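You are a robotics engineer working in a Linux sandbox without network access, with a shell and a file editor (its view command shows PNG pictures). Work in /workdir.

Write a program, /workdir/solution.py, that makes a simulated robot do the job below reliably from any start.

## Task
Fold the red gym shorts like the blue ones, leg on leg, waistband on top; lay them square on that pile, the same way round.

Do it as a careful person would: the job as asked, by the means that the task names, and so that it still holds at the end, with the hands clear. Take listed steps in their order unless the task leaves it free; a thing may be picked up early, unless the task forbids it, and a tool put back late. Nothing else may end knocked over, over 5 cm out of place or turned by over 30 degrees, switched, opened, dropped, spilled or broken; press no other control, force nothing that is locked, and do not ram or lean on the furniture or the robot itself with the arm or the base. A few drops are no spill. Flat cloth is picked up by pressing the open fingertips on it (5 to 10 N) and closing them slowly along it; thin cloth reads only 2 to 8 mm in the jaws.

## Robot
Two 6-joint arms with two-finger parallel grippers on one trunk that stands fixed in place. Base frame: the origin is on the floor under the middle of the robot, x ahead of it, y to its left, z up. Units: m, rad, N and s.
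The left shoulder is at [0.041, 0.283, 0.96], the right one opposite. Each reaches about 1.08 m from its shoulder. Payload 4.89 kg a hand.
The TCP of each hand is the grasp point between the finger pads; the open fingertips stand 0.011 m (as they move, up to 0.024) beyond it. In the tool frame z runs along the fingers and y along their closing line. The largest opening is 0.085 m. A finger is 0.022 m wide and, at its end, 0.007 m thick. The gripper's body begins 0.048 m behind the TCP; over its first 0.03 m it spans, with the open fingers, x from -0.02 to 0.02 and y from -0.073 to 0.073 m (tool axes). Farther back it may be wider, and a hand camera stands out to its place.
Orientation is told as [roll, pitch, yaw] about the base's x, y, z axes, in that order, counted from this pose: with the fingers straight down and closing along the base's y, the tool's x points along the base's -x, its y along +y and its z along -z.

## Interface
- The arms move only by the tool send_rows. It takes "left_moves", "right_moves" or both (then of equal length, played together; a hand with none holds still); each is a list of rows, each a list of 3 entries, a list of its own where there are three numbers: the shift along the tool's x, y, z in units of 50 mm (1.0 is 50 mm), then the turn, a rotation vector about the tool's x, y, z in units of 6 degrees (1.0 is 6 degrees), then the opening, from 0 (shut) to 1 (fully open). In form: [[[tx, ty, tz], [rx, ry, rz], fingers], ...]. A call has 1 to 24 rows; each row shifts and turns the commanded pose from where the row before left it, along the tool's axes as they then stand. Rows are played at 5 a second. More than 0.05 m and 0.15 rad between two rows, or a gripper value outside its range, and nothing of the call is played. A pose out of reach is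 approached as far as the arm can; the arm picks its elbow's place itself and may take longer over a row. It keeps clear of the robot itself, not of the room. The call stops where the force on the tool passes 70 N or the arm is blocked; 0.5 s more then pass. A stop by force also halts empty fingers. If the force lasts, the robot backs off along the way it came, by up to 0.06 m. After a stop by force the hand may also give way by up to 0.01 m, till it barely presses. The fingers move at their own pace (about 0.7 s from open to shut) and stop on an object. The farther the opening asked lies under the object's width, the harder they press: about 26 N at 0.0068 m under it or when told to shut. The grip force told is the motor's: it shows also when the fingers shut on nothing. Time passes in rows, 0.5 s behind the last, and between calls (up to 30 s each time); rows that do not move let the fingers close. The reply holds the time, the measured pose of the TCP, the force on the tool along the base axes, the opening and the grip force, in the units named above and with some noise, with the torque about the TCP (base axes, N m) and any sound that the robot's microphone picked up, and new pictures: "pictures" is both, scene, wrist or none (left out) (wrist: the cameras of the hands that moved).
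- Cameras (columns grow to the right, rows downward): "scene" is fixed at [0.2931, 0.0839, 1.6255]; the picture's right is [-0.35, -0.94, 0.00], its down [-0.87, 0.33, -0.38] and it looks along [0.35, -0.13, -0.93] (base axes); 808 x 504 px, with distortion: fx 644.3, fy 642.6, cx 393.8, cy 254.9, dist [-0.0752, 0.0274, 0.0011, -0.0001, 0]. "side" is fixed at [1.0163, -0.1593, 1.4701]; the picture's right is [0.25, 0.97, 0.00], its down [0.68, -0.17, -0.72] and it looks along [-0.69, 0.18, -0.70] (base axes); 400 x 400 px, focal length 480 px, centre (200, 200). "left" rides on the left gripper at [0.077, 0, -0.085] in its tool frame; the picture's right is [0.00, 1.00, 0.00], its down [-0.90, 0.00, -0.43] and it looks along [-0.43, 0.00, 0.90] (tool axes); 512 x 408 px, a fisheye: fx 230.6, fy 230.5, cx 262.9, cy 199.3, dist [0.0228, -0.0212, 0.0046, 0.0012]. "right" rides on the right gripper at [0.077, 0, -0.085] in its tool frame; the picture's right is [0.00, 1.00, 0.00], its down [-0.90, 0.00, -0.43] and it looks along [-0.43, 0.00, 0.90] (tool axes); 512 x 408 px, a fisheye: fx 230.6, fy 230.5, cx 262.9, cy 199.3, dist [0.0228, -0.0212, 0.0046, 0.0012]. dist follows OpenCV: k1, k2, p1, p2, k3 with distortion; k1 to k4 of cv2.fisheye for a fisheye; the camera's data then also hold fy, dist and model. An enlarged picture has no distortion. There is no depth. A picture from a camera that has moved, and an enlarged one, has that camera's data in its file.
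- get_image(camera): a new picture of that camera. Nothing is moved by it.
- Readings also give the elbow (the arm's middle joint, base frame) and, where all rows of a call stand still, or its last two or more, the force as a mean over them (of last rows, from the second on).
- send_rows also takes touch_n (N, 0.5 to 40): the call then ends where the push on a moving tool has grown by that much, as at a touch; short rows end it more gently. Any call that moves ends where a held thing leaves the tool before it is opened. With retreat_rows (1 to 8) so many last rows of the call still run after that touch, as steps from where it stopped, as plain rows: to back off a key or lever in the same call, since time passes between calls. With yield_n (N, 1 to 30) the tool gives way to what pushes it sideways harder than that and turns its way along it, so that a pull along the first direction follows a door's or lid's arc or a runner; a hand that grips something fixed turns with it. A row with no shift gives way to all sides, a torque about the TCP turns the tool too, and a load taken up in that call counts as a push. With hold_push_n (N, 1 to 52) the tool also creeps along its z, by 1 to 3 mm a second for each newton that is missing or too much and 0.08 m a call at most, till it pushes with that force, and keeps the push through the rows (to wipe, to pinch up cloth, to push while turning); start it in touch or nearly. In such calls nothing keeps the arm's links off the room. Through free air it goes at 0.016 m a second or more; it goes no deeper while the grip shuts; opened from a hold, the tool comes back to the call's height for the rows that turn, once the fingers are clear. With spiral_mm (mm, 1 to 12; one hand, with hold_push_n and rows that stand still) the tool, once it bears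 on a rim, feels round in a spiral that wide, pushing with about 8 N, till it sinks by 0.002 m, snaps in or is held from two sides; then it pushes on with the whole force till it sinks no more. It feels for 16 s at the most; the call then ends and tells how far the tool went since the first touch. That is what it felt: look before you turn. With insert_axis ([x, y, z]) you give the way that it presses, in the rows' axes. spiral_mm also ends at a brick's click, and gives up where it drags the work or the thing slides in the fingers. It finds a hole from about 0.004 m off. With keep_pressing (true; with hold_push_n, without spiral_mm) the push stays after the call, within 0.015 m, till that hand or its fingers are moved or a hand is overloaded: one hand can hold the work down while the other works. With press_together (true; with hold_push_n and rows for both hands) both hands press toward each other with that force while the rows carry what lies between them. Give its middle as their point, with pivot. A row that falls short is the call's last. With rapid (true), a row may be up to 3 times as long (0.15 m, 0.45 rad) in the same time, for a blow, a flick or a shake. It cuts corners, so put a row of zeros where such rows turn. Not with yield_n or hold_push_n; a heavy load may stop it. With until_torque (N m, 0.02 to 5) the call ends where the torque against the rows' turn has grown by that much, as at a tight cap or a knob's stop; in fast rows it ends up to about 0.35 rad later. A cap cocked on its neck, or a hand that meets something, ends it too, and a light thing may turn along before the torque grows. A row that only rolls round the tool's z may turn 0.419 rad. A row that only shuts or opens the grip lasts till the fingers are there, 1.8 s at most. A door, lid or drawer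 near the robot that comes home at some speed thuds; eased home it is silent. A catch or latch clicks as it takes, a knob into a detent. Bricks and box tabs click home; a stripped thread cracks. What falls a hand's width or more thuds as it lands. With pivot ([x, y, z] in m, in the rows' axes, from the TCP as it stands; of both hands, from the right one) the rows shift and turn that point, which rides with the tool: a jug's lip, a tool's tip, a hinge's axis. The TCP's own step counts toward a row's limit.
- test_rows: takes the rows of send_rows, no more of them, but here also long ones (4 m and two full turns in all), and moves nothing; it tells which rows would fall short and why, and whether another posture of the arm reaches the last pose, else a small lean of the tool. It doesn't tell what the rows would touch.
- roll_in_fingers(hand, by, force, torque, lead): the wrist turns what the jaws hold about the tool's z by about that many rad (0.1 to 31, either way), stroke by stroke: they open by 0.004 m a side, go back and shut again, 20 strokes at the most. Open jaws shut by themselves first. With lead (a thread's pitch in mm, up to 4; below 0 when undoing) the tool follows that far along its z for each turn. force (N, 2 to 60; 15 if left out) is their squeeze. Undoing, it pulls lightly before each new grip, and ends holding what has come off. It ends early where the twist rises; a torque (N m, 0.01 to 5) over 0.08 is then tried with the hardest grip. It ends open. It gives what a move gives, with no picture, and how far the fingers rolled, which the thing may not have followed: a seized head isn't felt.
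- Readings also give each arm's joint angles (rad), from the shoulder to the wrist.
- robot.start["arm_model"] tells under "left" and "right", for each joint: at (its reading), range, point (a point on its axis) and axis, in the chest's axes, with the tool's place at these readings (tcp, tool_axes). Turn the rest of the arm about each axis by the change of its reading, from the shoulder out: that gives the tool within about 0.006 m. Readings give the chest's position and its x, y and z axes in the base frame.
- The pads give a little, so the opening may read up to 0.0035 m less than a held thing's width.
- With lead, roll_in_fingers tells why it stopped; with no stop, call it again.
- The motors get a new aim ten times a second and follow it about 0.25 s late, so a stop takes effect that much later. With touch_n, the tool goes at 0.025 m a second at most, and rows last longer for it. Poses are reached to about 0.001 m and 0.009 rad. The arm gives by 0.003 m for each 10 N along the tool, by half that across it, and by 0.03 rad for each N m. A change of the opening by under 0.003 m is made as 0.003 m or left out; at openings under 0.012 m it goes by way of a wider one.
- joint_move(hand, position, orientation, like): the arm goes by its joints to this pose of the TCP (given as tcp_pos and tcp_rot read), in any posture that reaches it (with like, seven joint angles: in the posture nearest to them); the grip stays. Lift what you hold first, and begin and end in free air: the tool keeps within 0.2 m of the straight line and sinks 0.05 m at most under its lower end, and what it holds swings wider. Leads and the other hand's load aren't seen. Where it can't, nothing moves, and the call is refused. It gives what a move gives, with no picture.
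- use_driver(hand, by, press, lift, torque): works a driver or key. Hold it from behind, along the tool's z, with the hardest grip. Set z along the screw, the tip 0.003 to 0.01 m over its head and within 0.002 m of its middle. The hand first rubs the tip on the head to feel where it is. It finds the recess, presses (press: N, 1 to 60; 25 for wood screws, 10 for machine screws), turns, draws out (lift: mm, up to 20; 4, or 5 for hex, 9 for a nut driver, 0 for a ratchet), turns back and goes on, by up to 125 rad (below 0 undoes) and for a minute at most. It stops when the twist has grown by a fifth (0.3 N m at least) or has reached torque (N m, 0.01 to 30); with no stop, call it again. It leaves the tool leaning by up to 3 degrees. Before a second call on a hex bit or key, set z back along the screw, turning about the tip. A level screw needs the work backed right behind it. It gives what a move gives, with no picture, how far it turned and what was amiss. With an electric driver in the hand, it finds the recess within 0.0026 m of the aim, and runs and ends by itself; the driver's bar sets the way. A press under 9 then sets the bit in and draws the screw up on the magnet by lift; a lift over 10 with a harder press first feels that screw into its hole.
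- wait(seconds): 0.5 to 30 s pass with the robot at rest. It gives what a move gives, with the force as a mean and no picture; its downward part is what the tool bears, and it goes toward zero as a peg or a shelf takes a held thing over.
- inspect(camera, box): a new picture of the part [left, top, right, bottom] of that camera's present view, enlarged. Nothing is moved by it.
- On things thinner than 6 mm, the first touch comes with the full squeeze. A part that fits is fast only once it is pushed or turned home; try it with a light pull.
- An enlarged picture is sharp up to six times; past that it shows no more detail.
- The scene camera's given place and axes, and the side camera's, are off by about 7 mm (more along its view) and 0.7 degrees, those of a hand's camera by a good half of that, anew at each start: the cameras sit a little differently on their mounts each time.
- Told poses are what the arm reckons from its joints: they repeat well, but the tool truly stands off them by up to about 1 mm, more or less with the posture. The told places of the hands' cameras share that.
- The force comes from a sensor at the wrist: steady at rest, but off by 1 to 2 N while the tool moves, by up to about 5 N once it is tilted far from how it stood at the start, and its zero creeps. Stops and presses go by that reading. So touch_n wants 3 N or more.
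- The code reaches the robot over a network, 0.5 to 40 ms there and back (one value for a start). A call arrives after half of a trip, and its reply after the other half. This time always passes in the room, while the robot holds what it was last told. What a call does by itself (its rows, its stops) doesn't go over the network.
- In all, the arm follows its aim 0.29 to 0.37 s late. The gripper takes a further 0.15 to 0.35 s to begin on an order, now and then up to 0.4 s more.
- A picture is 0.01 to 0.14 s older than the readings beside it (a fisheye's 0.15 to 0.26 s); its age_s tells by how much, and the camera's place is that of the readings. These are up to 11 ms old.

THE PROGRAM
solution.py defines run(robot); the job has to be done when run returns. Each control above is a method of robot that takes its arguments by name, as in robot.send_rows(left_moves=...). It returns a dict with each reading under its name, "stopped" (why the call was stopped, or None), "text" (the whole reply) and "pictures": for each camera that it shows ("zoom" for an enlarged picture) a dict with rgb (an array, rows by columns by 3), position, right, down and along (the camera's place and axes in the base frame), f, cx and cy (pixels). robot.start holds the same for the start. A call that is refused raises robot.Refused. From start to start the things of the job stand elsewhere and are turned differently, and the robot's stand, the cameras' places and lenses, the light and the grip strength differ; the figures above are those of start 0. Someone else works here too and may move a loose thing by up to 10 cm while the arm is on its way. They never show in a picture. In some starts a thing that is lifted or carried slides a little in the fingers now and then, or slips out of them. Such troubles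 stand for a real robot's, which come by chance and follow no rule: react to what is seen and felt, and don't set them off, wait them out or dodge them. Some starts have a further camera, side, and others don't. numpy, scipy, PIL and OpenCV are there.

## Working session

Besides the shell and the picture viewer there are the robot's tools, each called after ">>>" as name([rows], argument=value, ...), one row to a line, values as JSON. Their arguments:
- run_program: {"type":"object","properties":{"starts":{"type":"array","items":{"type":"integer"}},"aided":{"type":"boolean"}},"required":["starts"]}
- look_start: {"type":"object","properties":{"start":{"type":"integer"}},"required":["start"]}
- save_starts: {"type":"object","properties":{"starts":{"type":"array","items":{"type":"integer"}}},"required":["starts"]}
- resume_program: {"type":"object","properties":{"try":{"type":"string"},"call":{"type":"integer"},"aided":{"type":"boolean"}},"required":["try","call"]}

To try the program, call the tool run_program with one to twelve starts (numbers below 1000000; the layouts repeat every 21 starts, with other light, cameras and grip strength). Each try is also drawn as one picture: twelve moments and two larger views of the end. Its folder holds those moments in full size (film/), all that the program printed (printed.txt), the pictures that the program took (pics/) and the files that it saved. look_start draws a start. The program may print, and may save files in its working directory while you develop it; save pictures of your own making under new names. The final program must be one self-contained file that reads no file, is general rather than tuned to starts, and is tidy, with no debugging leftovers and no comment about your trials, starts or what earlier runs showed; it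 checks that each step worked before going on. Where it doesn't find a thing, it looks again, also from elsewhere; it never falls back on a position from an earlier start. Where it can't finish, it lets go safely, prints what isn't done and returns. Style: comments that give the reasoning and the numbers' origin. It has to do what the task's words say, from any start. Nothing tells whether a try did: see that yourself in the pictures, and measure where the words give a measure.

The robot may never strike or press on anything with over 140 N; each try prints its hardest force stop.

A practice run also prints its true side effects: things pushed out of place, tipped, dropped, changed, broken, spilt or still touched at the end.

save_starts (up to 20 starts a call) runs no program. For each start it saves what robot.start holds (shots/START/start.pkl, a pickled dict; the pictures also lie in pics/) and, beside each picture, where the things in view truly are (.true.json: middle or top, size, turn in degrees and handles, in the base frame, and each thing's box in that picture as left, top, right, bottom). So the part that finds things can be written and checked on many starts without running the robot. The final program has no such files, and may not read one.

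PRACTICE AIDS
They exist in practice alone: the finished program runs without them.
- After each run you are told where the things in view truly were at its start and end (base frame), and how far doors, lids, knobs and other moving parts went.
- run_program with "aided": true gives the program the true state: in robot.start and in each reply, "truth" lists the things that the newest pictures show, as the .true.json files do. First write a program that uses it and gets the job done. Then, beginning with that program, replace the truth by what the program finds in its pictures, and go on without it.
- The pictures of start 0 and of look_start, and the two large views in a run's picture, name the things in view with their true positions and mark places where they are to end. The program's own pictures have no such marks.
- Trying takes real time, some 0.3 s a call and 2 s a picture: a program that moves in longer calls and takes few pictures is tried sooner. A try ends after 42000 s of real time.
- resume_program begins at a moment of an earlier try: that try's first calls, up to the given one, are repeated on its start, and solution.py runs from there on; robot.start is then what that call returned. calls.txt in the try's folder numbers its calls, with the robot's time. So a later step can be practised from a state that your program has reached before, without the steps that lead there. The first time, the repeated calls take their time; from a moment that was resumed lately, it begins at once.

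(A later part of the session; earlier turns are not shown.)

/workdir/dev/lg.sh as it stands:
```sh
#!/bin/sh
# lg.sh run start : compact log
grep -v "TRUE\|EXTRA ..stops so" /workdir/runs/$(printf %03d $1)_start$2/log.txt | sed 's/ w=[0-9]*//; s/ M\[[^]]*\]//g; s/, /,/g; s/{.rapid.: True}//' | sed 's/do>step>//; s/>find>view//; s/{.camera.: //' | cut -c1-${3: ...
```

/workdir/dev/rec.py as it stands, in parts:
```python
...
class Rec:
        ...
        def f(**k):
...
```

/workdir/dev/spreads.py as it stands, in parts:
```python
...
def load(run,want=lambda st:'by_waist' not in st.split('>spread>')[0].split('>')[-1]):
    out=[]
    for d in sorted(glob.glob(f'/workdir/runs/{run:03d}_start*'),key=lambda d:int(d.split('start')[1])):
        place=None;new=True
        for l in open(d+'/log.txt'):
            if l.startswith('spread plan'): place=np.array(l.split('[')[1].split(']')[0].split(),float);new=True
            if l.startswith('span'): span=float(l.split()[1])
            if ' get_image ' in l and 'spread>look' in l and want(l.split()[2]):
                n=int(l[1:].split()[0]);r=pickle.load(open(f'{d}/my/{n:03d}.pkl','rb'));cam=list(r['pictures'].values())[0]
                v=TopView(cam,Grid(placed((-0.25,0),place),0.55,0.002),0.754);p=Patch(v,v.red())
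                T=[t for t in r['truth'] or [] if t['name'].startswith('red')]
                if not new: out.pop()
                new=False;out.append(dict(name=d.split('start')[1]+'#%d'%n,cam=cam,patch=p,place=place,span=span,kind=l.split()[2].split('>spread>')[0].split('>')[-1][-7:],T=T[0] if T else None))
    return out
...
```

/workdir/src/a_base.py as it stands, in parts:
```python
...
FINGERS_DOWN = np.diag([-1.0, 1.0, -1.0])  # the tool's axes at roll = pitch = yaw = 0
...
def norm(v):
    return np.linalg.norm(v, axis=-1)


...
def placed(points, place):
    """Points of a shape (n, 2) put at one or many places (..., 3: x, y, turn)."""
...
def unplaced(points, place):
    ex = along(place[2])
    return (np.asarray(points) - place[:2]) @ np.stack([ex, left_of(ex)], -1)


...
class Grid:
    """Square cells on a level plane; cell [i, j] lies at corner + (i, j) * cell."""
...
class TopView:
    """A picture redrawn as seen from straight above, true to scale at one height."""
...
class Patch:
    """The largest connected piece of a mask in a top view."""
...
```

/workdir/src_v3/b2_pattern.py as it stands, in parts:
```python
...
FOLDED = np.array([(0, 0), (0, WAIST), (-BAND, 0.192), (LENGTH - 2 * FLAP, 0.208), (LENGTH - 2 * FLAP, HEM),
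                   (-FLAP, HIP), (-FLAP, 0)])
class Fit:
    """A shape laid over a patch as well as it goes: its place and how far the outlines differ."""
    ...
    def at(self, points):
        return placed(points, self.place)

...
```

View /tmp/a.png

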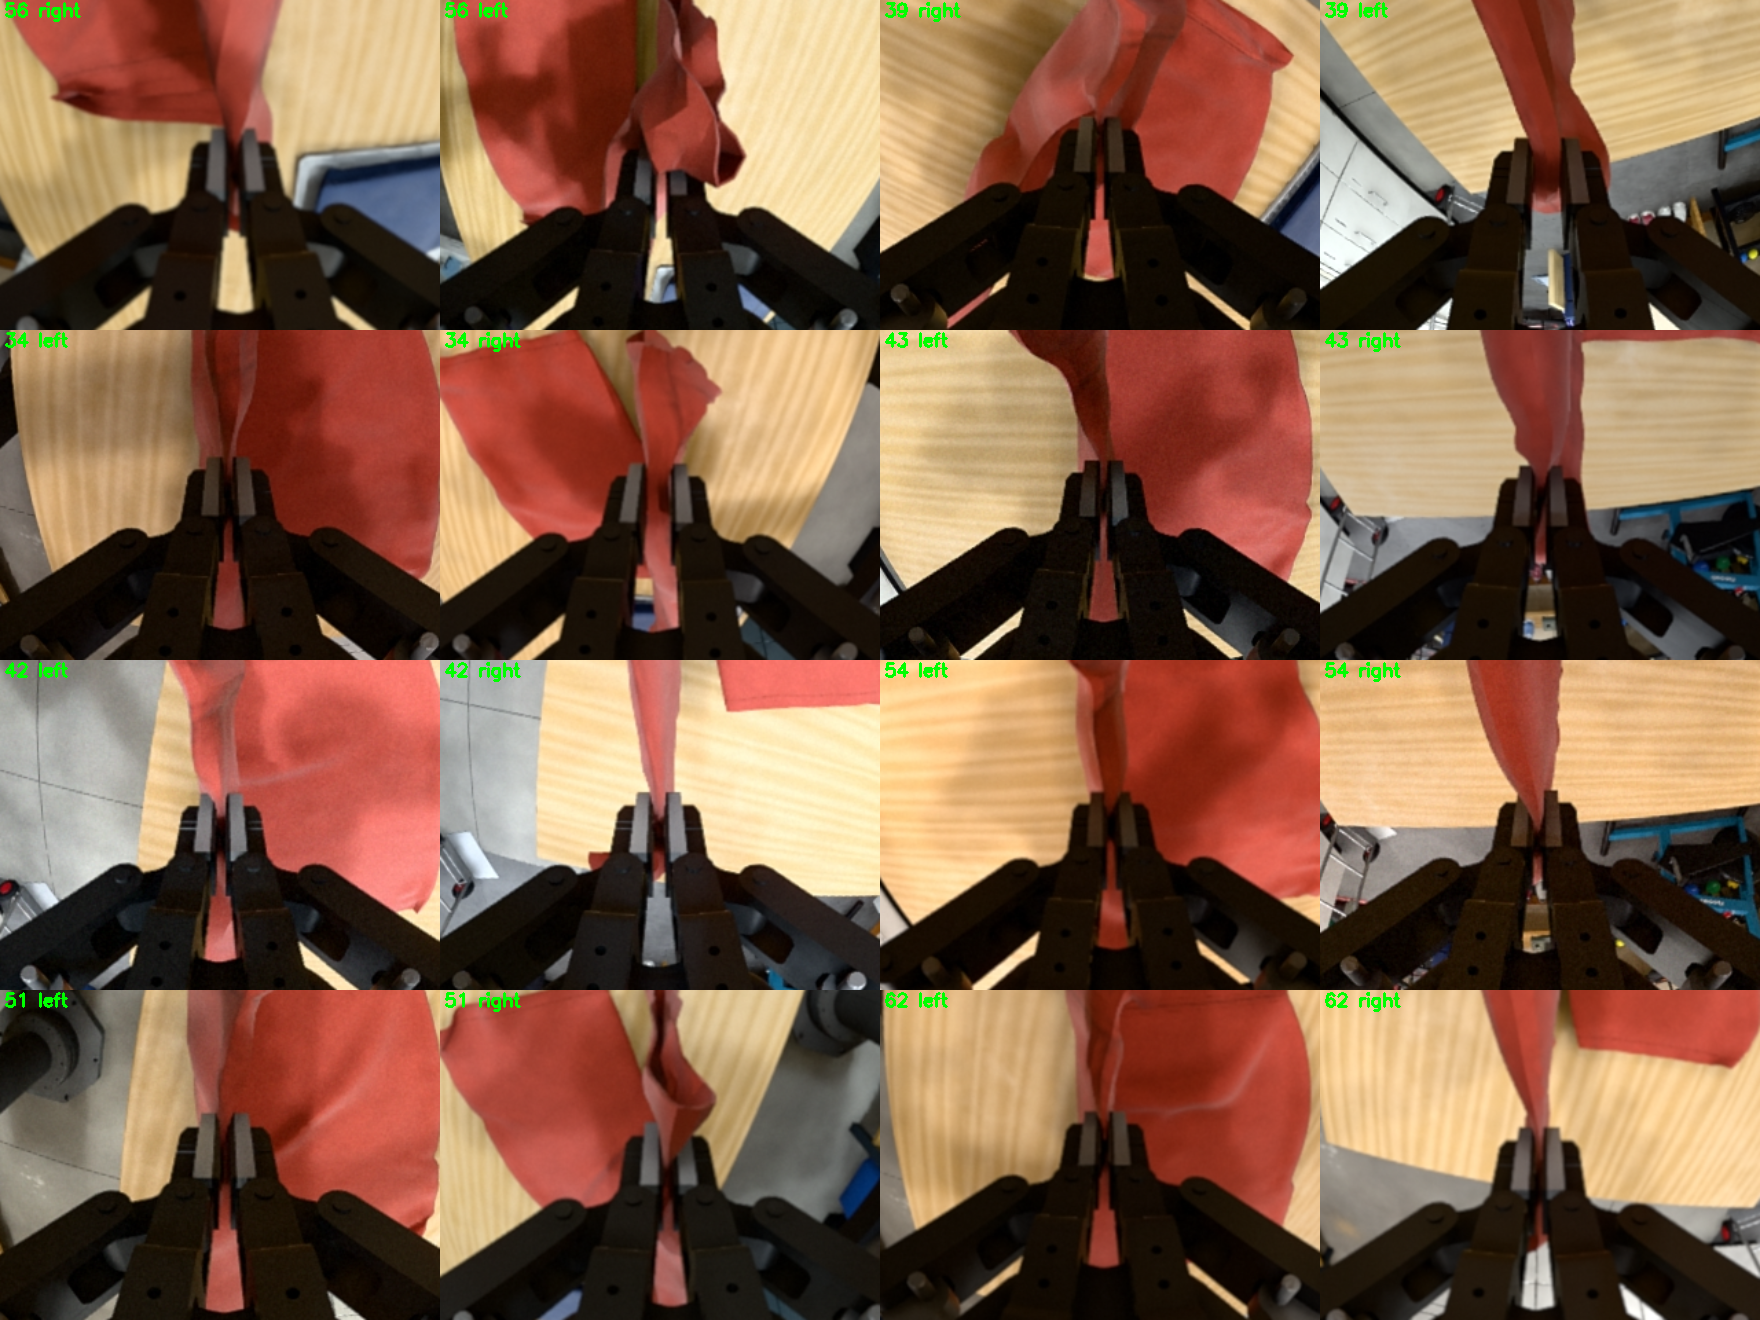

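```bash
cd /workdir && grep 'lay plans\|^slid\|^pile' runs/021_start44/log.txt runs/021_start51/log.txt | cut -d: -f2 | sed 's/array//g; s/np.float64//g' | cut -c1-300; python3 dev/sheet.py /tmp/a.png 600 0.6 3 21:44:slide 21:51:slide; python3 - <<'E'
import glob,pickle
exec(open('src/a_base.py').read())
for s in (42,51,49,56,43,62,39,54,61):
    fs=[f for f in sorted(glob.glob(f'runs/021_start{s}/my/[0-9]*.pkl'))]
    ds=[pickle.load(open(f,'rb')) for f in fs]
    k=[i for i,d in enumerate(ds) if 'check_pile' in d['stack']][0]
    red=[t for t in ds[k]['truth'] if t['name'].startswith('red')][0]
    blue=[max(b,key=lambda t:t['centre'][2]) for d in ds[:k+1] for b in [[t for t in d['truth'] if 'blue' in t['name']]] if b and max(t['centre'][2] for t in b)>0.77][-1]
    if s==42: print(red,blue)
    P=np.r_[blue['centre'][:2],np.radians(blue.get('yaw_deg',blue.get('turn',blue.get('yaw',0))))+np.pi/2]
    print(s,{k:v for k,v in red.items() if k in('size','top_z')},(unplaced(np.array(red['own_corners']+[red['neck'],red['centre']])[:,:2],P)*1e3).round().astype(int).tolist())
E
```

```text
pile -1 [0.529 0.63  3.226] [(0.0117), (0.0094)]
pile -1 [0.522 0.621 3.203] [(0.0113), (0.0085)]
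pile -1 [0.52  0.597 3.235] [(0.0089), (0.0026)]
pile -1 [0.519 0.597 3.233] [(0.0089), (0.0026)]
pile -1 [0.507 0.741 3.224] [(0.0086), (0.0026)]
lay plans [(None, 0.2975, 0.26), (([0.61, 0.04, 3.27]), 0.022, 0.26), (None, 0.271, 0.28), (([0.61, 0.06, 3.14]), 0.0263, 0.28)]
slid [0.592 0.066 3.166] [1.02  0.005 0.022]
lay plans [(None, 0.0105, 0.26), (([0.61, 0.04, 3.27]), 0.0169, 0.26), (None, 0.0271, 0.28), (([0.61, 0.06, 3.14]), 0.021, 0.28)]
lay plans [(None, 0.3446, 0.26), (([0.61, 0.04, 3.27]), 0.0217, 0.26), (None, 0.3446, 0.28), (([0.61, 0.06, 3.14]), 0.026, 0.28)]
slid [0.593 0.062 3.175] [1.034 0.004 0.022]
lay plans [(None, 0.0094, 0.26), (([0.61, 0.04, 3.27]), 0.0168, 0.26), (None, 0.0248, 0.28), (([0.61, 0.06, 3.14]), 0.021, 0.28)]
pile -1 [0.507 0.741 3.223] [(0.0089), (0.0027)]
pile -1 [0.518 0.605 3.224] [(0.0088), (0.0026)]
pile -1 [0.542 0.665 3.164] [(0.0127), (0.011)]
pile -1 [0.536 0.657 3.149] [(0.0117), (0.0099)]
pile -1 [0.543 0.634 3.176] [(0.009), (0.0036)]
pile -1 [0.544 0.634 3.179] [(0.0092), (0.0036)]
pile -1 [0.54  0.734 3.189] [(0.0086), (0.0033)]
lay plans [(None, 0.2276, 0.3), (([0.51, 0.06, 3.01]), 0.017, 0.3), (None, 0.1549, 0.34), (([0.51, 0.09, 2.88]), 0.0285, 0.34)]
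slid [0.509 0.075 2.982] [1.04  0.005 0.022]
pile -1 [0.539 0.734 3.186] [(0.0091), (0.004)]
pile -1 [0.558 0.34  3.188] [(0.009), (0.0036)]
{'name': 'red gym shorts', 'centre': [0.903, 0.335, 0.797], 'corners': [[0.902, 0.161, 0.808], [1.085, 0.383, 0.807], [0.943, 0.501, 0.801], [0.7, 0.328, 0.801]], 'top_z': 0.828, 'own_corners': [[0.973, 0.479, 0.792], [0.948, 0.493, 0.792], [0.81, 0.47, 0.795], [0.829, 0.471, 0.809]], 'lies_open': 0.31, 'neck': [0.705, 0.332, 0.809]} {'name': 'folded blue shorts', 'centre': [0.908, 0.368, 0.778], 'size': [0.317, 0.278, 0.016], 'yaw': 52.0, 'tilt': 0, 'foot_top_z': [0.77, 0.786]}
42 {'top_z': 0.828} [[17, -127], [45, -123], [140, -20], [126, -33], [138, 153], [-16, 29]]
51 {'top_z': 0.829} [[26, -126], [49, -136], [142, -28], [119, -37], [134, 146], [-17, 22]]
49 {'top_z': 0.838} [[59, -146], [43, -123], [124, -32], [110, -13], [142, 136], [-14, 22]]
56 {'top_z': 0.834} [[3, -49], [84, -137], [117, -31], [125, -27], [133, 146], [-13, 14]]
43 {'top_z': 0.829} [[68, -129], [20, -107], [127, -28], [138, -12], [133, 155], [-15, 23]]
62 {'top_z': 0.834} [[19, -133], [81, -152], [124, -25], [111, -29], [137, 153], [-12, 18]]
39 {'top_z': 0.825} [[33, -124], [43, -102], [137, -21], [116, -33], [134, 149], [-18, 27]]
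54 {'top_z': 0.825} [[67, -118], [26, -139], [127, -29], [131, -20], [131, 151], [-17, 22]]
61 {'top_z': 0.835} [[22, -127], [24, -166], [136, -32], [127, -33], [142, 146], [-16, 19]]
```

View /tmp/a.png

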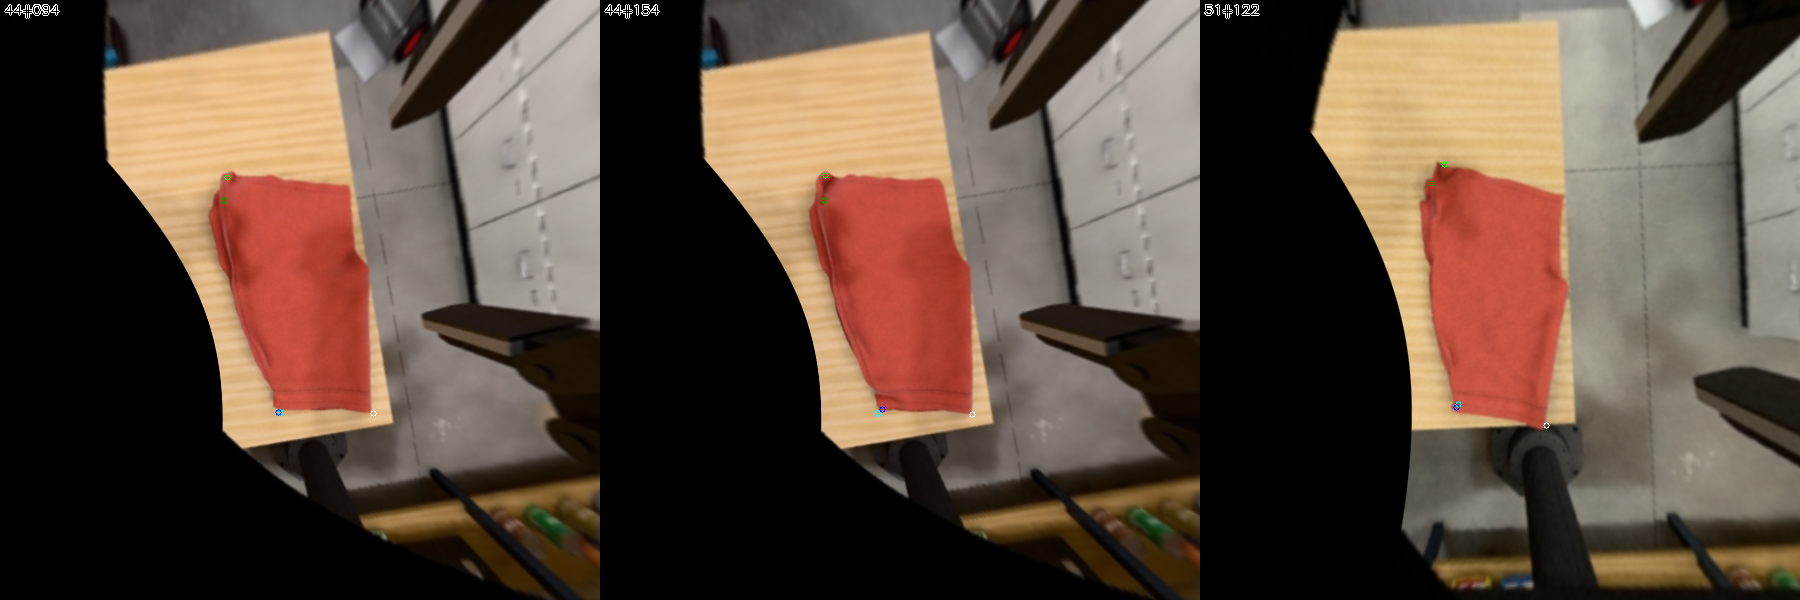

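```bash
cd /workdir && python3 - <<'E'
import glob,pickle
exec(open('src/a_base.py').read()+open('src/b2_pattern.py').read())
ims=[]
for s in (43,49):
    ds=[pickle.load(open(f,'rb')) for f in sorted(glob.glob(f'runs/021_start{s}/my/[0-9]*.pkl'))]
    B=pickle.load(open(f'runs/021_start{s}/my/bench.pkl','rb'));st=pickle.load(open(f'runs/021_start{s}/my/start.pkl','rb'))
    d=[d for d in ds if 'look_at_pile' in d['stack']][-1];h,c=list(d['pictures'].items())[0]
    c0=st['pictures'][h];R=np.array([c[k] for k in('right','down','along')]).T@np.array([c0[k] for k in('right','down','along')])@FINGERS_DOWN
    c=dict(c,position=c['position']+R@B['mount'][h])
    bl=[t for t in d['truth'] if 'blue' in t['name'] or 'tray' in t['name']]
    g=Grid(bl[0]['centre'][:2],0.2,0.0005);v=TopView(c,g,0.786);im=v.rgb.astype(np.uint8)[...,::-1].copy()
    def poly(P,z,col):
        e=c['position'];P=e[:2]+(P-e[:2])*(e[2]-0.786)/(e[2]-z)
        cv2.polylines(im,[((P-g.corner)/g.cell)[:,::-1].round().astype(np.int32)],True,col,1)
    for t,col in zip(bl,[(0,255,0),(0,255,255),(0,0,255)]):
        print(t);poly(placed(np.array([(1,1),(1,-1),(-1,-1),(-1,1)])*t['size'][:2]/2,np.r_[t['centre'][:2],np.radians(t['yaw'])]),t['foot_top_z'][1],col)
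    v2=TopView(c,Grid(bl[0]['centre'][:2],0.3,0.002),0.786);f=Fit(Patch(v2,v2.blue()),FOLDED*[1,-1]);poly(f.at(f.shape),0.786,(255,255,255));print(c['position'])
    ims.append(im)
cv2.imwrite('/tmp/a.png',np.hstack(ims))
E
```

```text
{'name': 'folded blue shorts', 'centre': [0.612, 0.475, 0.778], 'size': [0.317, 0.278, 0.016], 'yaw': 98.0, 'tilt': 0, 'foot_top_z': [0.77, 0.786]}
{'name': 'folded blue shorts', 'centre': [0.621, 0.48, 0.762], 'size': [0.317, 0.278, 0.016], 'yaw': 97.0, 'tilt': 0, 'foot_top_z': [0.751, 0.772]}
{'name': 'linen tray', 'centre': [0.609, 0.472, 0.756], 'size': [0.35, 0.32, 0.012], 'yaw': 98.0, 'tilt': 0, 'foot_top_z': [0.75, 0.762]}
[0.62443624 0.45999411 1.23920077]
{'name': 'folded blue shorts', 'centre': [0.914, -0.178, 0.778], 'size': [0.317, 0.278, 0.016], 'yaw': -79.0, 'tilt': 0, 'foot_top_z': [0.77, 0.786]}
{'name': 'folded blue shorts', 'centre': [0.906, -0.183, 0.762], 'size': [0.317, 0.278, 0.016], 'yaw': -80.0, 'tilt': 0, 'foot_top_z': [0.751, 0.772]}
{'name': 'linen tray', 'centre': [0.917, -0.173, 0.756], 'size': [0.35, 0.32, 0.012], 'yaw': -80.0, 'tilt': 0, 'foot_top_z': [0.75, 0.762]}
[ 0.85861543 -0.11415566  1.17791611]
```

View /tmp/a.png

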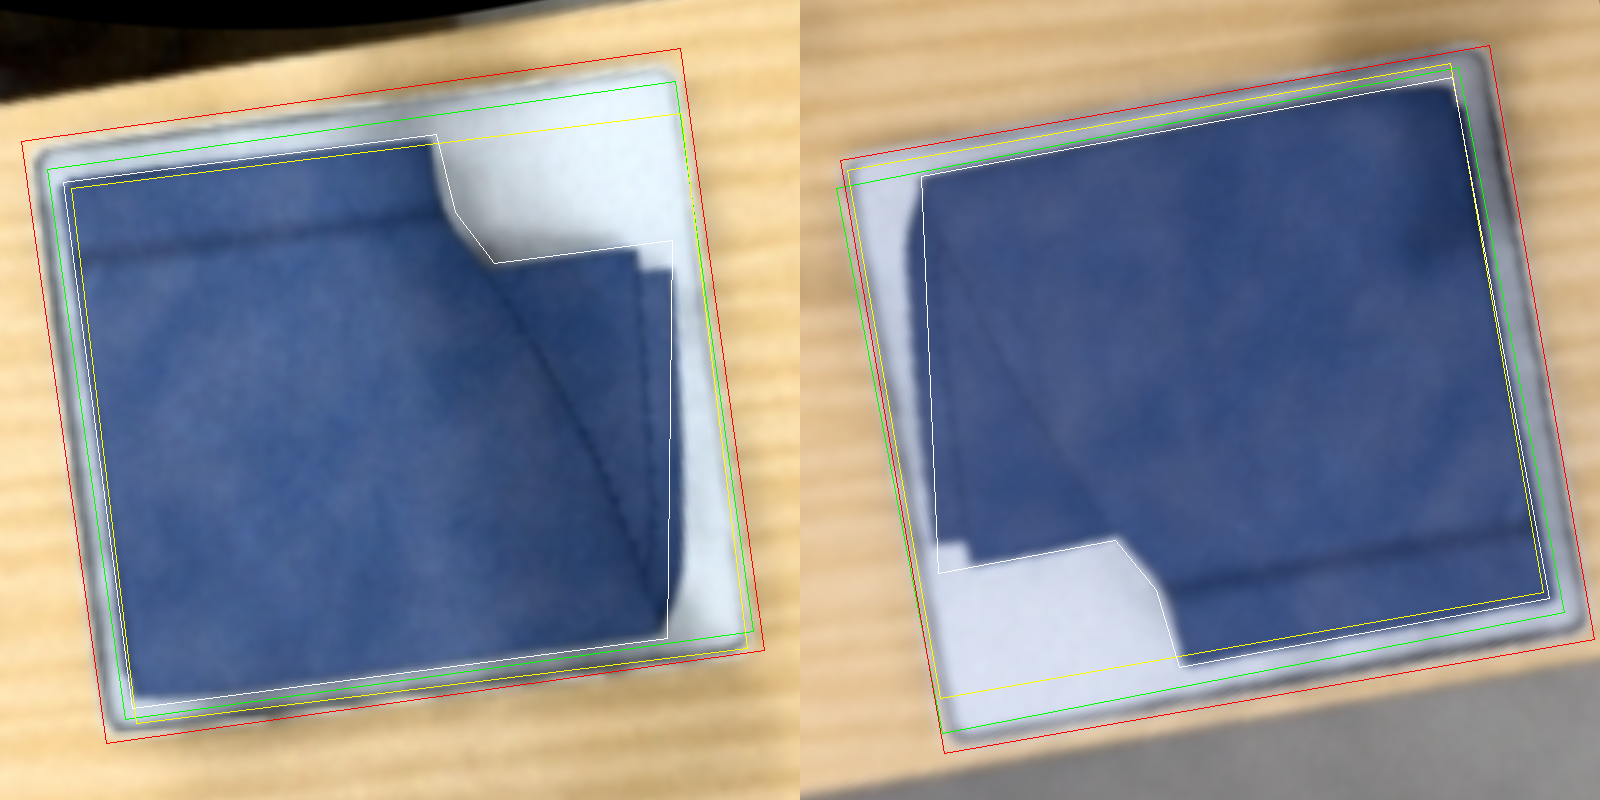

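```bash
cd /workdir && ls runs/021_start49/film | tail -5; python3 - <<'E'
import cv2,glob,numpy as np
ims=[]
for s in (42,51,49,56,43,62,39):
  for f in sorted(glob.glob(f'runs/021_start{s}/film/*'))[-2:]:
    im=cv2.imread(f)
    if im is None: continue
    b,g,r=np.moveaxis(im.astype(float),-1,0)
    m=cv2.erode(((r-2*g+b>0.3*r+5)&(r>1.5*b)).astype(np.uint8),np.ones((5,5)))
    n,l,st,c=cv2.connectedComponentsWithStats(m)
    if n<2: continue
    k=1+np.argmax(st[1:,4]);w=int(max(st[k,2],st[k,3])*1.5)
    p=cv2.getRectSubPix(im,(w,int(w*.75)),tuple(c[k]));p=cv2.resize(p,(400,300),interpolation=cv2.INTER_CUBIC);cv2.putText(p,str(s),(4,16),0,0.6,(0,255,0),2);ims.append(p)
ims+=[ims[0]*0]*(-len(ims)%4)
cv2.imwrite('/tmp/a.png',np.vstack([np.hstack(ims[i:i+4]) for i in range(0,len(ims),4)]))
E
```

```text
07_201s.png
08_239s.png
09_291s.png
10_369s.png
11_427s.pngTraceback (most recent call last):
  File "<stdin>", line 12, in <module>
cv2.error: OpenCV(4.12.0) /io/opencv/modules/imgproc/src/resize.cpp:4208: error: (-215:Assertion failed) !ssize.empty() in function 'resize'
```

View /tmp/a.png

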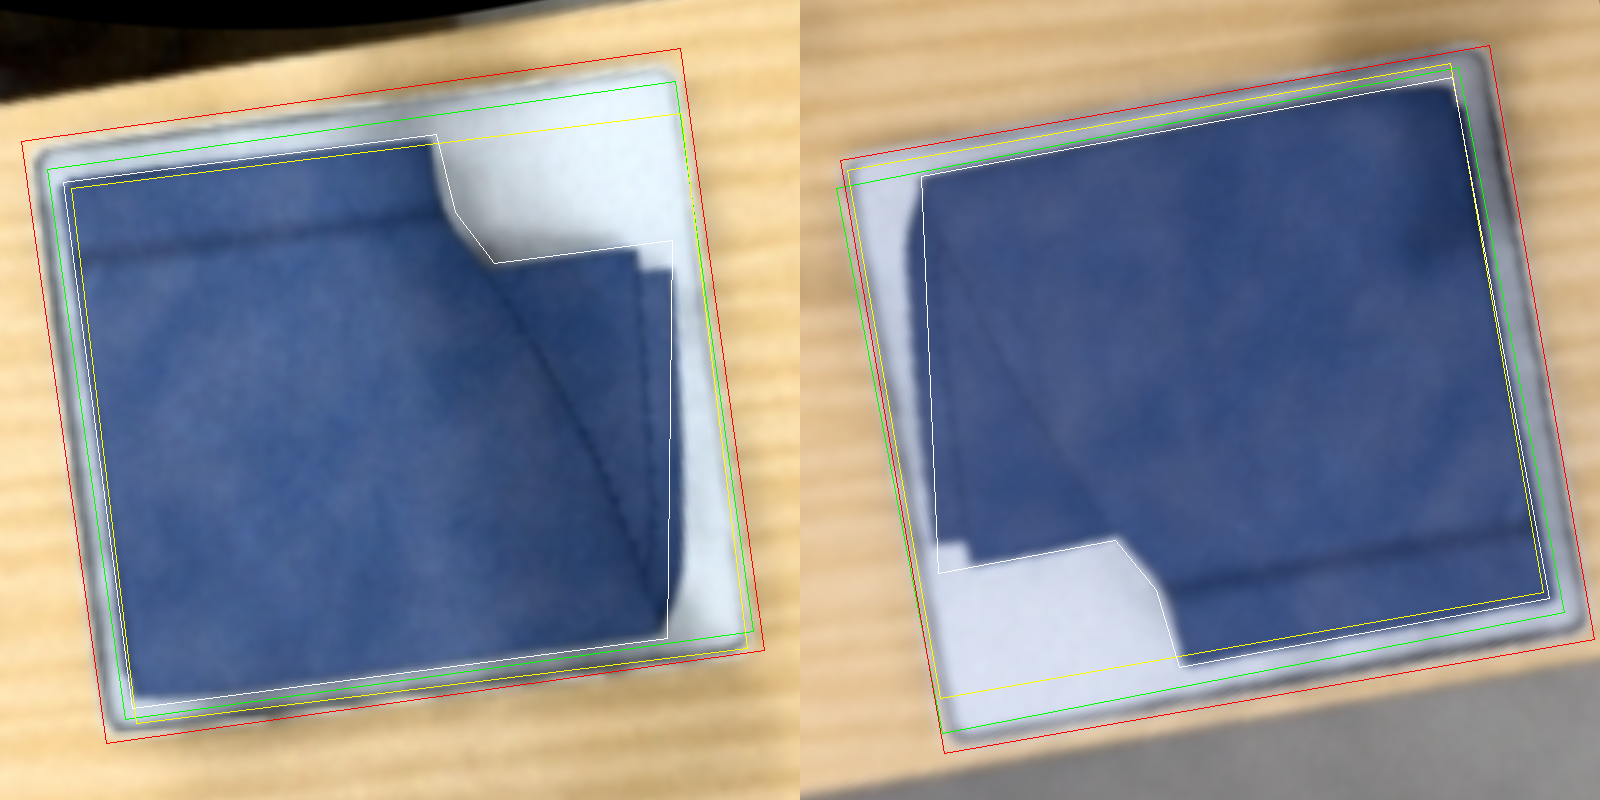

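```bash
cd /workdir && cat > dev/ends.py <<'E'
# ends.py run [starts]: the two large end views of each try, cropped round the red shorts
import cv2,glob,numpy as np,sys
run=int(sys.argv[1]);ims=[]
for d in [f'runs/{run:03d}_start{s}' for s in sys.argv[2:]] or sorted(glob.glob(f'runs/{run:03d}_start*')):
  F=cv2.imread(d+'/film.png');H,W=F.shape[:2]
  for im in (F[int(H*.6):,:W//2],F[int(H*.6):,W//2:]):
    b,g,r=np.moveaxis(im.astype(float),-1,0)
    m=cv2.morphologyEx(((r-2*g+b>0.3*r+5)&(r>1.4*b)).astype(np.uint8),cv2.MORPH_OPEN,np.ones((5,5)))
    n,l,st,c=cv2.connectedComponentsWithStats(cv2.morphologyEx(m,cv2.MORPH_CLOSE,np.ones((19,19))))
    if n<2 or st[1:,4].max()<600: continue
    k=1+np.argmax(st[1:,4]);w=int(max(st[k,2],st[k,3])*1.5)
    p=cv2.getRectSubPix(im.copy(),(w,int(w*.75)),tuple(c[k]));p=cv2.resize(p,(360,270),interpolation=cv2.INTER_CUBIC);cv2.putText(p,d.split('start')[1],(4,16),0,0.6,(0,255,0),2);ims.append(p)
ims+=[ims[0]*0]*(-len(ims)%4)
cv2.imwrite('/tmp/a.png',np.vstack([np.hstack(ims[i:i+4]) for i in range(0,len(ims),4)]))
E
python3 dev/ends.py 21 42 51 49 56 43 62 39
```

```text
(no output)
```

View /tmp/a.png

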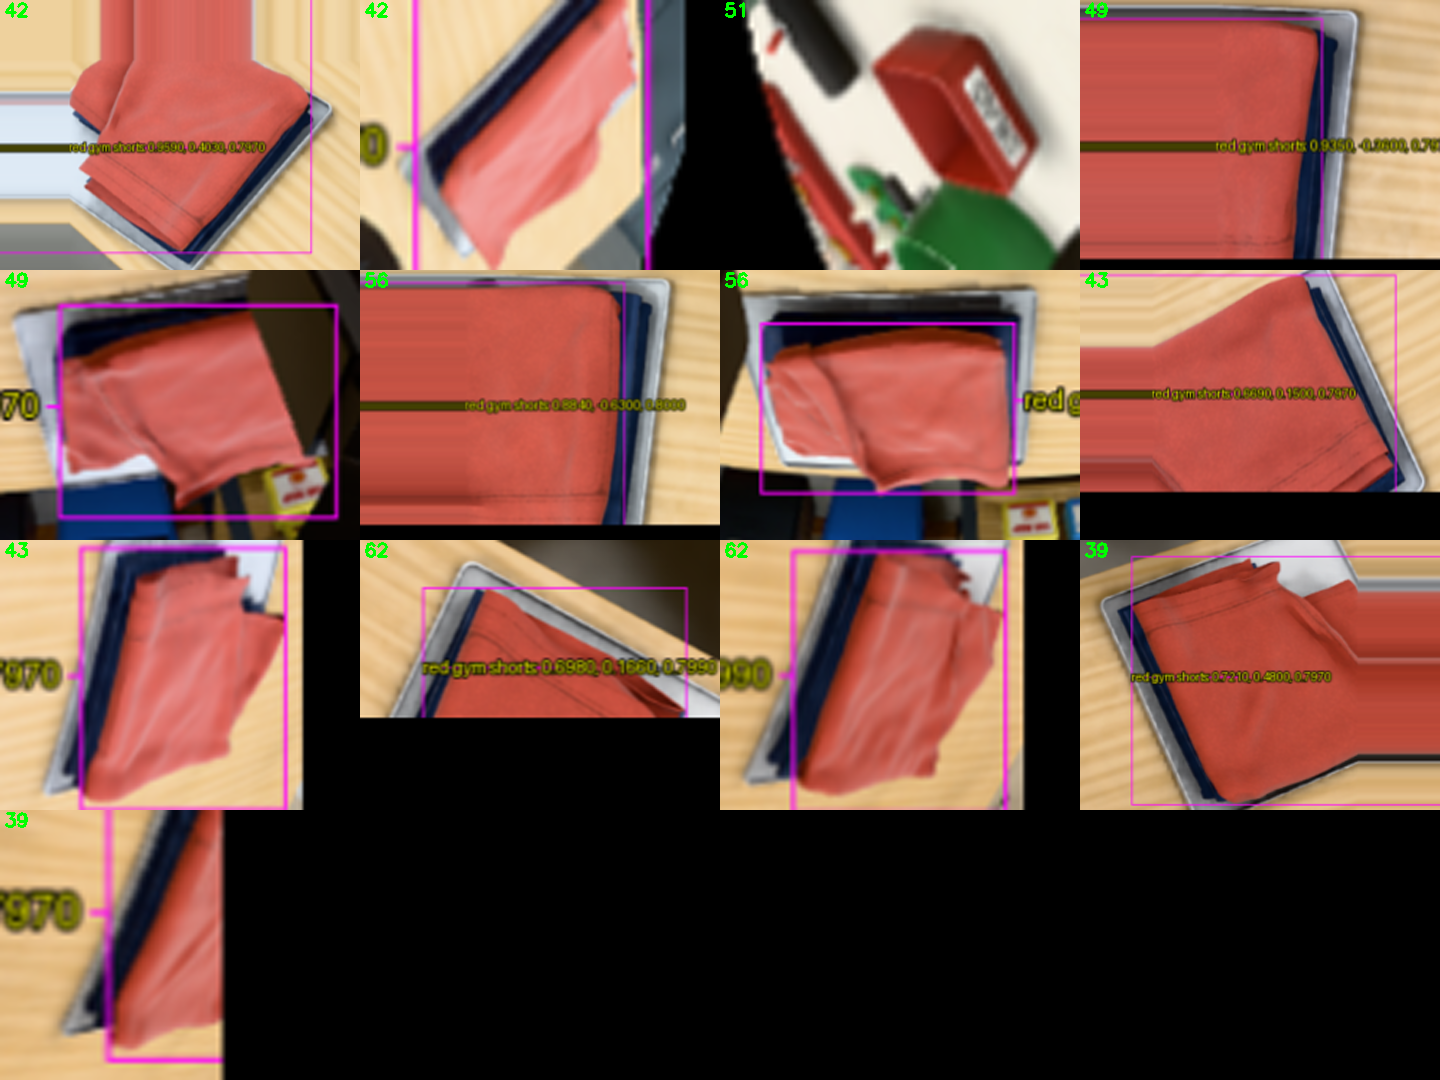

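```bash
cd /workdir && python3 - <<'E'
import glob,pickle,numpy as np,re
n=0
for d in sorted(glob.glob('runs/0[012]*_start*')):
    try: L=open(d+'/log.txt').read().split('\n')
    except: continue
    pushes=[int(l[1:].split()[0]) for l in L if l.startswith('#') and 'push_tray' in l]
    first=min([int(l[1:].split()[0]) for l in L if l.startswith('#') and 'pinch' in l and 'travel' not in l] or [999])
    last=None;r0=None;out=[]
    for f in sorted(glob.glob(d+'/my/[0-9]*.pkl')):
        k=int(f[-7:-4]);T=pickle.load(open(f,'rb')).get('truth') or []
        for t in T:
            if 'tray' in t['name'] or ('blue' in t['name'] and t['centre'][2]>0.77):
                c=np.array(t['centre'][:2])
                if last is not None and np.linalg.norm(c-last[1])>0.015 and not any(last[0]<p<k for p in pushes): out.append(('tray',last[0],k,(c-last[1]).round(3)))
                last=(k,c)
    k=0
    for l in L:
        if l.startswith('#'): k=int(l[1:].split()[0])
        if 'TRUE' in l and k<first:
            v=np.array(re.findall(r'-?\d\.\d+',l)[:2],float)
            if r0 is not None and np.linalg.norm(v-r0)>0.012: out.append(('red',k,(v-r0).round(3)))
            r0=v
    n+=1
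    if out: print(d,out)
print(n)
E
```

```text
runs/009_start11 [('tray', 108, 113, array([ 0.009, -0.021])), ('tray', 113, 118, array([0.002, 0.019])), ('tray', 118, 118, array([-0.002, -0.019])), ('tray', 126, 132, array([ 0.012, -0.024]))]
runs/012_start10 [('red', 4, array([-0.053,  0.02 ]))]
runs/014_start10 [('red', 5, array([0.001, 0.029])), ('red', 13, array([-0.133, -0.005])), ('red', 19, array([0.018, 0.024])), ('red', 20, array([-0.007,  0.161])), ('red', 21, array([0.054, 0.124]))]
runs/015_start10 [('red', 5, array([0.009, 0.013])), ('red', 12, array([-0.139,  0.01 ])), ('red', 19, array([0.038, 0.   ]))]
runs/016_start10 [('tray', 2, 8, array([0.028, 0.2  ])), ('tray', 8, 34, array([-0.024, -0.196])), ('red', 13, array([0.143, 0.055])), ('red', 19, array([-0.177,  0.162])), ('red', 20, array([-0.018,  0.006])), ('red', 25, array([ 0.038, -0.17 ]))]
runs/020_start23 [('red', 2, array([ 0.428, -0.054])), ('red', 4, array([-0.431,  0.055])), ('red', 5, array([ 0.43 , -0.053])), ('red', 7, array([-0.389,  0.048])), ('red', 8, array([ 0.388, -0.05 ])), ('red', 10, array([-0.18 ,  0.022])), ('red', 11, array([ 0.181, -0.021])), ('red', 13, array([-0.082,  0.007])), ('red', 14, array([ 0.088, -0.003])), ('red', 16, array([-0.436,  0.053])), ('red', 17, array([ 0.428, -0.057])), ('red', 19, array([-0.427,  0.055])), ('red', 20, array([ 0.429, -0.056])), ('red', 22, array([-0.389,  0.05 ])), ('red', 23, array([ 0.392, -0.043])), ('red', 25, array([-0.183,  0.02 ])), ('red', 26, array([ 0.185, -0.018])), ('red', 28, array([-0.084,  0.004])), ('red', 29, array([ 0.083, -0.006]))]
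66
```

```bash
cd /workdir && dev/lg.sh 21 54 200 | grep -B5 -A12 'slipped'; dev/lg.sh 21 34 200 | grep -B4 'slipped'; for s in 42 61 44 51 49 56 43 54 62 31 34 39; do grep -h 'EXTRA' runs/021_start$s/log.txt | grep -v 'stops so' | sed "s/^ */$s /" | cut -c1-220; done | head -40; python3 dev/spreads.py 21
```

```text
#143 t=385.5 spread_by_waist>take>pinch>travel>play n=9  l[0.677,0.076,0.914] F[-0.3,0.9,0.5] w0.0368 r[0.713,-0.168,0.914] F[1.0,0.1,0.0] w0.0365 
#144 t=387.4 spread_by_waist>take>pinch>play n=6  l[0.68,0.078,0.781] F[0.2,0.4,1.4] w0.0368 r[0.712,-0.167,0.781] F[0.5,0.3,0.7] w0.0365 
#145 t=395.0 spread_by_waist>take>pinch>grip n=7 {'hold_push_n': 7} l[0.68,0.078,0.777] F[-1.2,0.4,6.8] w0.007 r[0.713,-0.167,0.776] F[1.2,0.4,7.4] w0.0067 
#146 t=399.0 spread_by_waist>spread>hang>carry>play n=17  l[0.655,0.037,1.301] F[0.4,0.2,-1.2] w0.0067 r[0.69,-0.208,1.302] F[0.9,0.7,-1.3] w0.0029 
#147 t=401.0 spread_by_waist>spread>carry>play n=4 {'touch_n': 5} l[0.652,0.069,1.304] F[-0.4,-0.4,0.5] w0.0 r[0.694,-0.239,1.303] F[0.9,-0.2,-2.0] w0.0029 STOP stopped in row 2 (left hand): the held 
Going back a step: the cloth slipped out of the fingers.
FAILED the shorts would not come out neatly folded
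#148 t=402.5 tidy_up>put_down>let_go>grip n=1  l[0.652,0.069,1.304] F[-0.5,-0.2,0.4] w0.04 
#149 t=403.7 tidy_up>put_down>let_go>lift>play n=3  l[0.646,0.072,1.358] F[-0.2,0.1,0.1] w0.04 
#150 t=406.2 tidy_up>put_down>way_up>travel>play n=9  l[0.419,0.579,1.183] F[0.0,-0.1,0.8] w0.04 
#151 t=409.1 tidy_up>put_down>play n=11  r[0.713,-0.252,1.49] F[0.1,-1.5,-2.0] w0.0029 
#152 t=412.7 tidy_up>put_down>play n=15  r[0.726,-0.246,0.914] F[0.6,-0.1,0.1] w0.0029 
#153 t=414.1 tidy_up>put_down>let_go>grip n=1  r[0.726,-0.247,0.914] F[0.8,-0.2,-0.4] w0.0397 
#154 t=415.4 tidy_up>put_down>let_go>lift>play n=3  r[0.727,-0.246,0.969] F[0.7,0.3,-0.4] w0.0397 
#155 t=418.1 tidy_up>put_down>look>travel>play n=10  l[0.42,0.58,1.184] F[-0.7,0.4,0.2] w0.0851 r[0.726,-0.248,1.274] F[0.4,0.3,-0.6] w0.0851 
#156 get_image tidy_up>put_down>look>picture 'right'}
#157 t=420.6 tidy_up>move_tray>look_at_pile>travel>play n=9  l[0.696,0.467,1.154] F[-0.1,0.7,0.3] w0.0851 r[0.42,-0.578,1.184] F[0.8,0.3,-0.6] w0.0851 
#158 get_image tidy_up>move_tray>look_at_pile>picture 'left'}
#44 t=104.2 shake_out>trail>take>pinch>travel>play n=11  l[0.419,0.58,1.183] F[0.1,0.3,0.2] w0.0847 r[0.735,0.089,0.914] F[-0.3,-0.1,-0.6] w0.04 
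#45 t=107.0 shake_out>trail>take>pinch>play n=6  r[0.734,0.088,0.782] F[0.4,-0.8,1.9] w0.04 
#46 t=115.0 shake_out>trail>take>pinch>grip n=7 {'hold_push_n': 7} r[0.736,0.089,0.779] F[0.5,0.8,7.2] w0.0077 
#47 t=119.7 shake_out>trail>carry>play n=21  r[0.755,0.021,1.463] F[1.8,0.1,0.0] w0.0 STOP stopped in row 18 (right hand): the held thing left the tool; the commanded pose is now the measured one
Going back a step: the cloth slipped out of the fingers.
```

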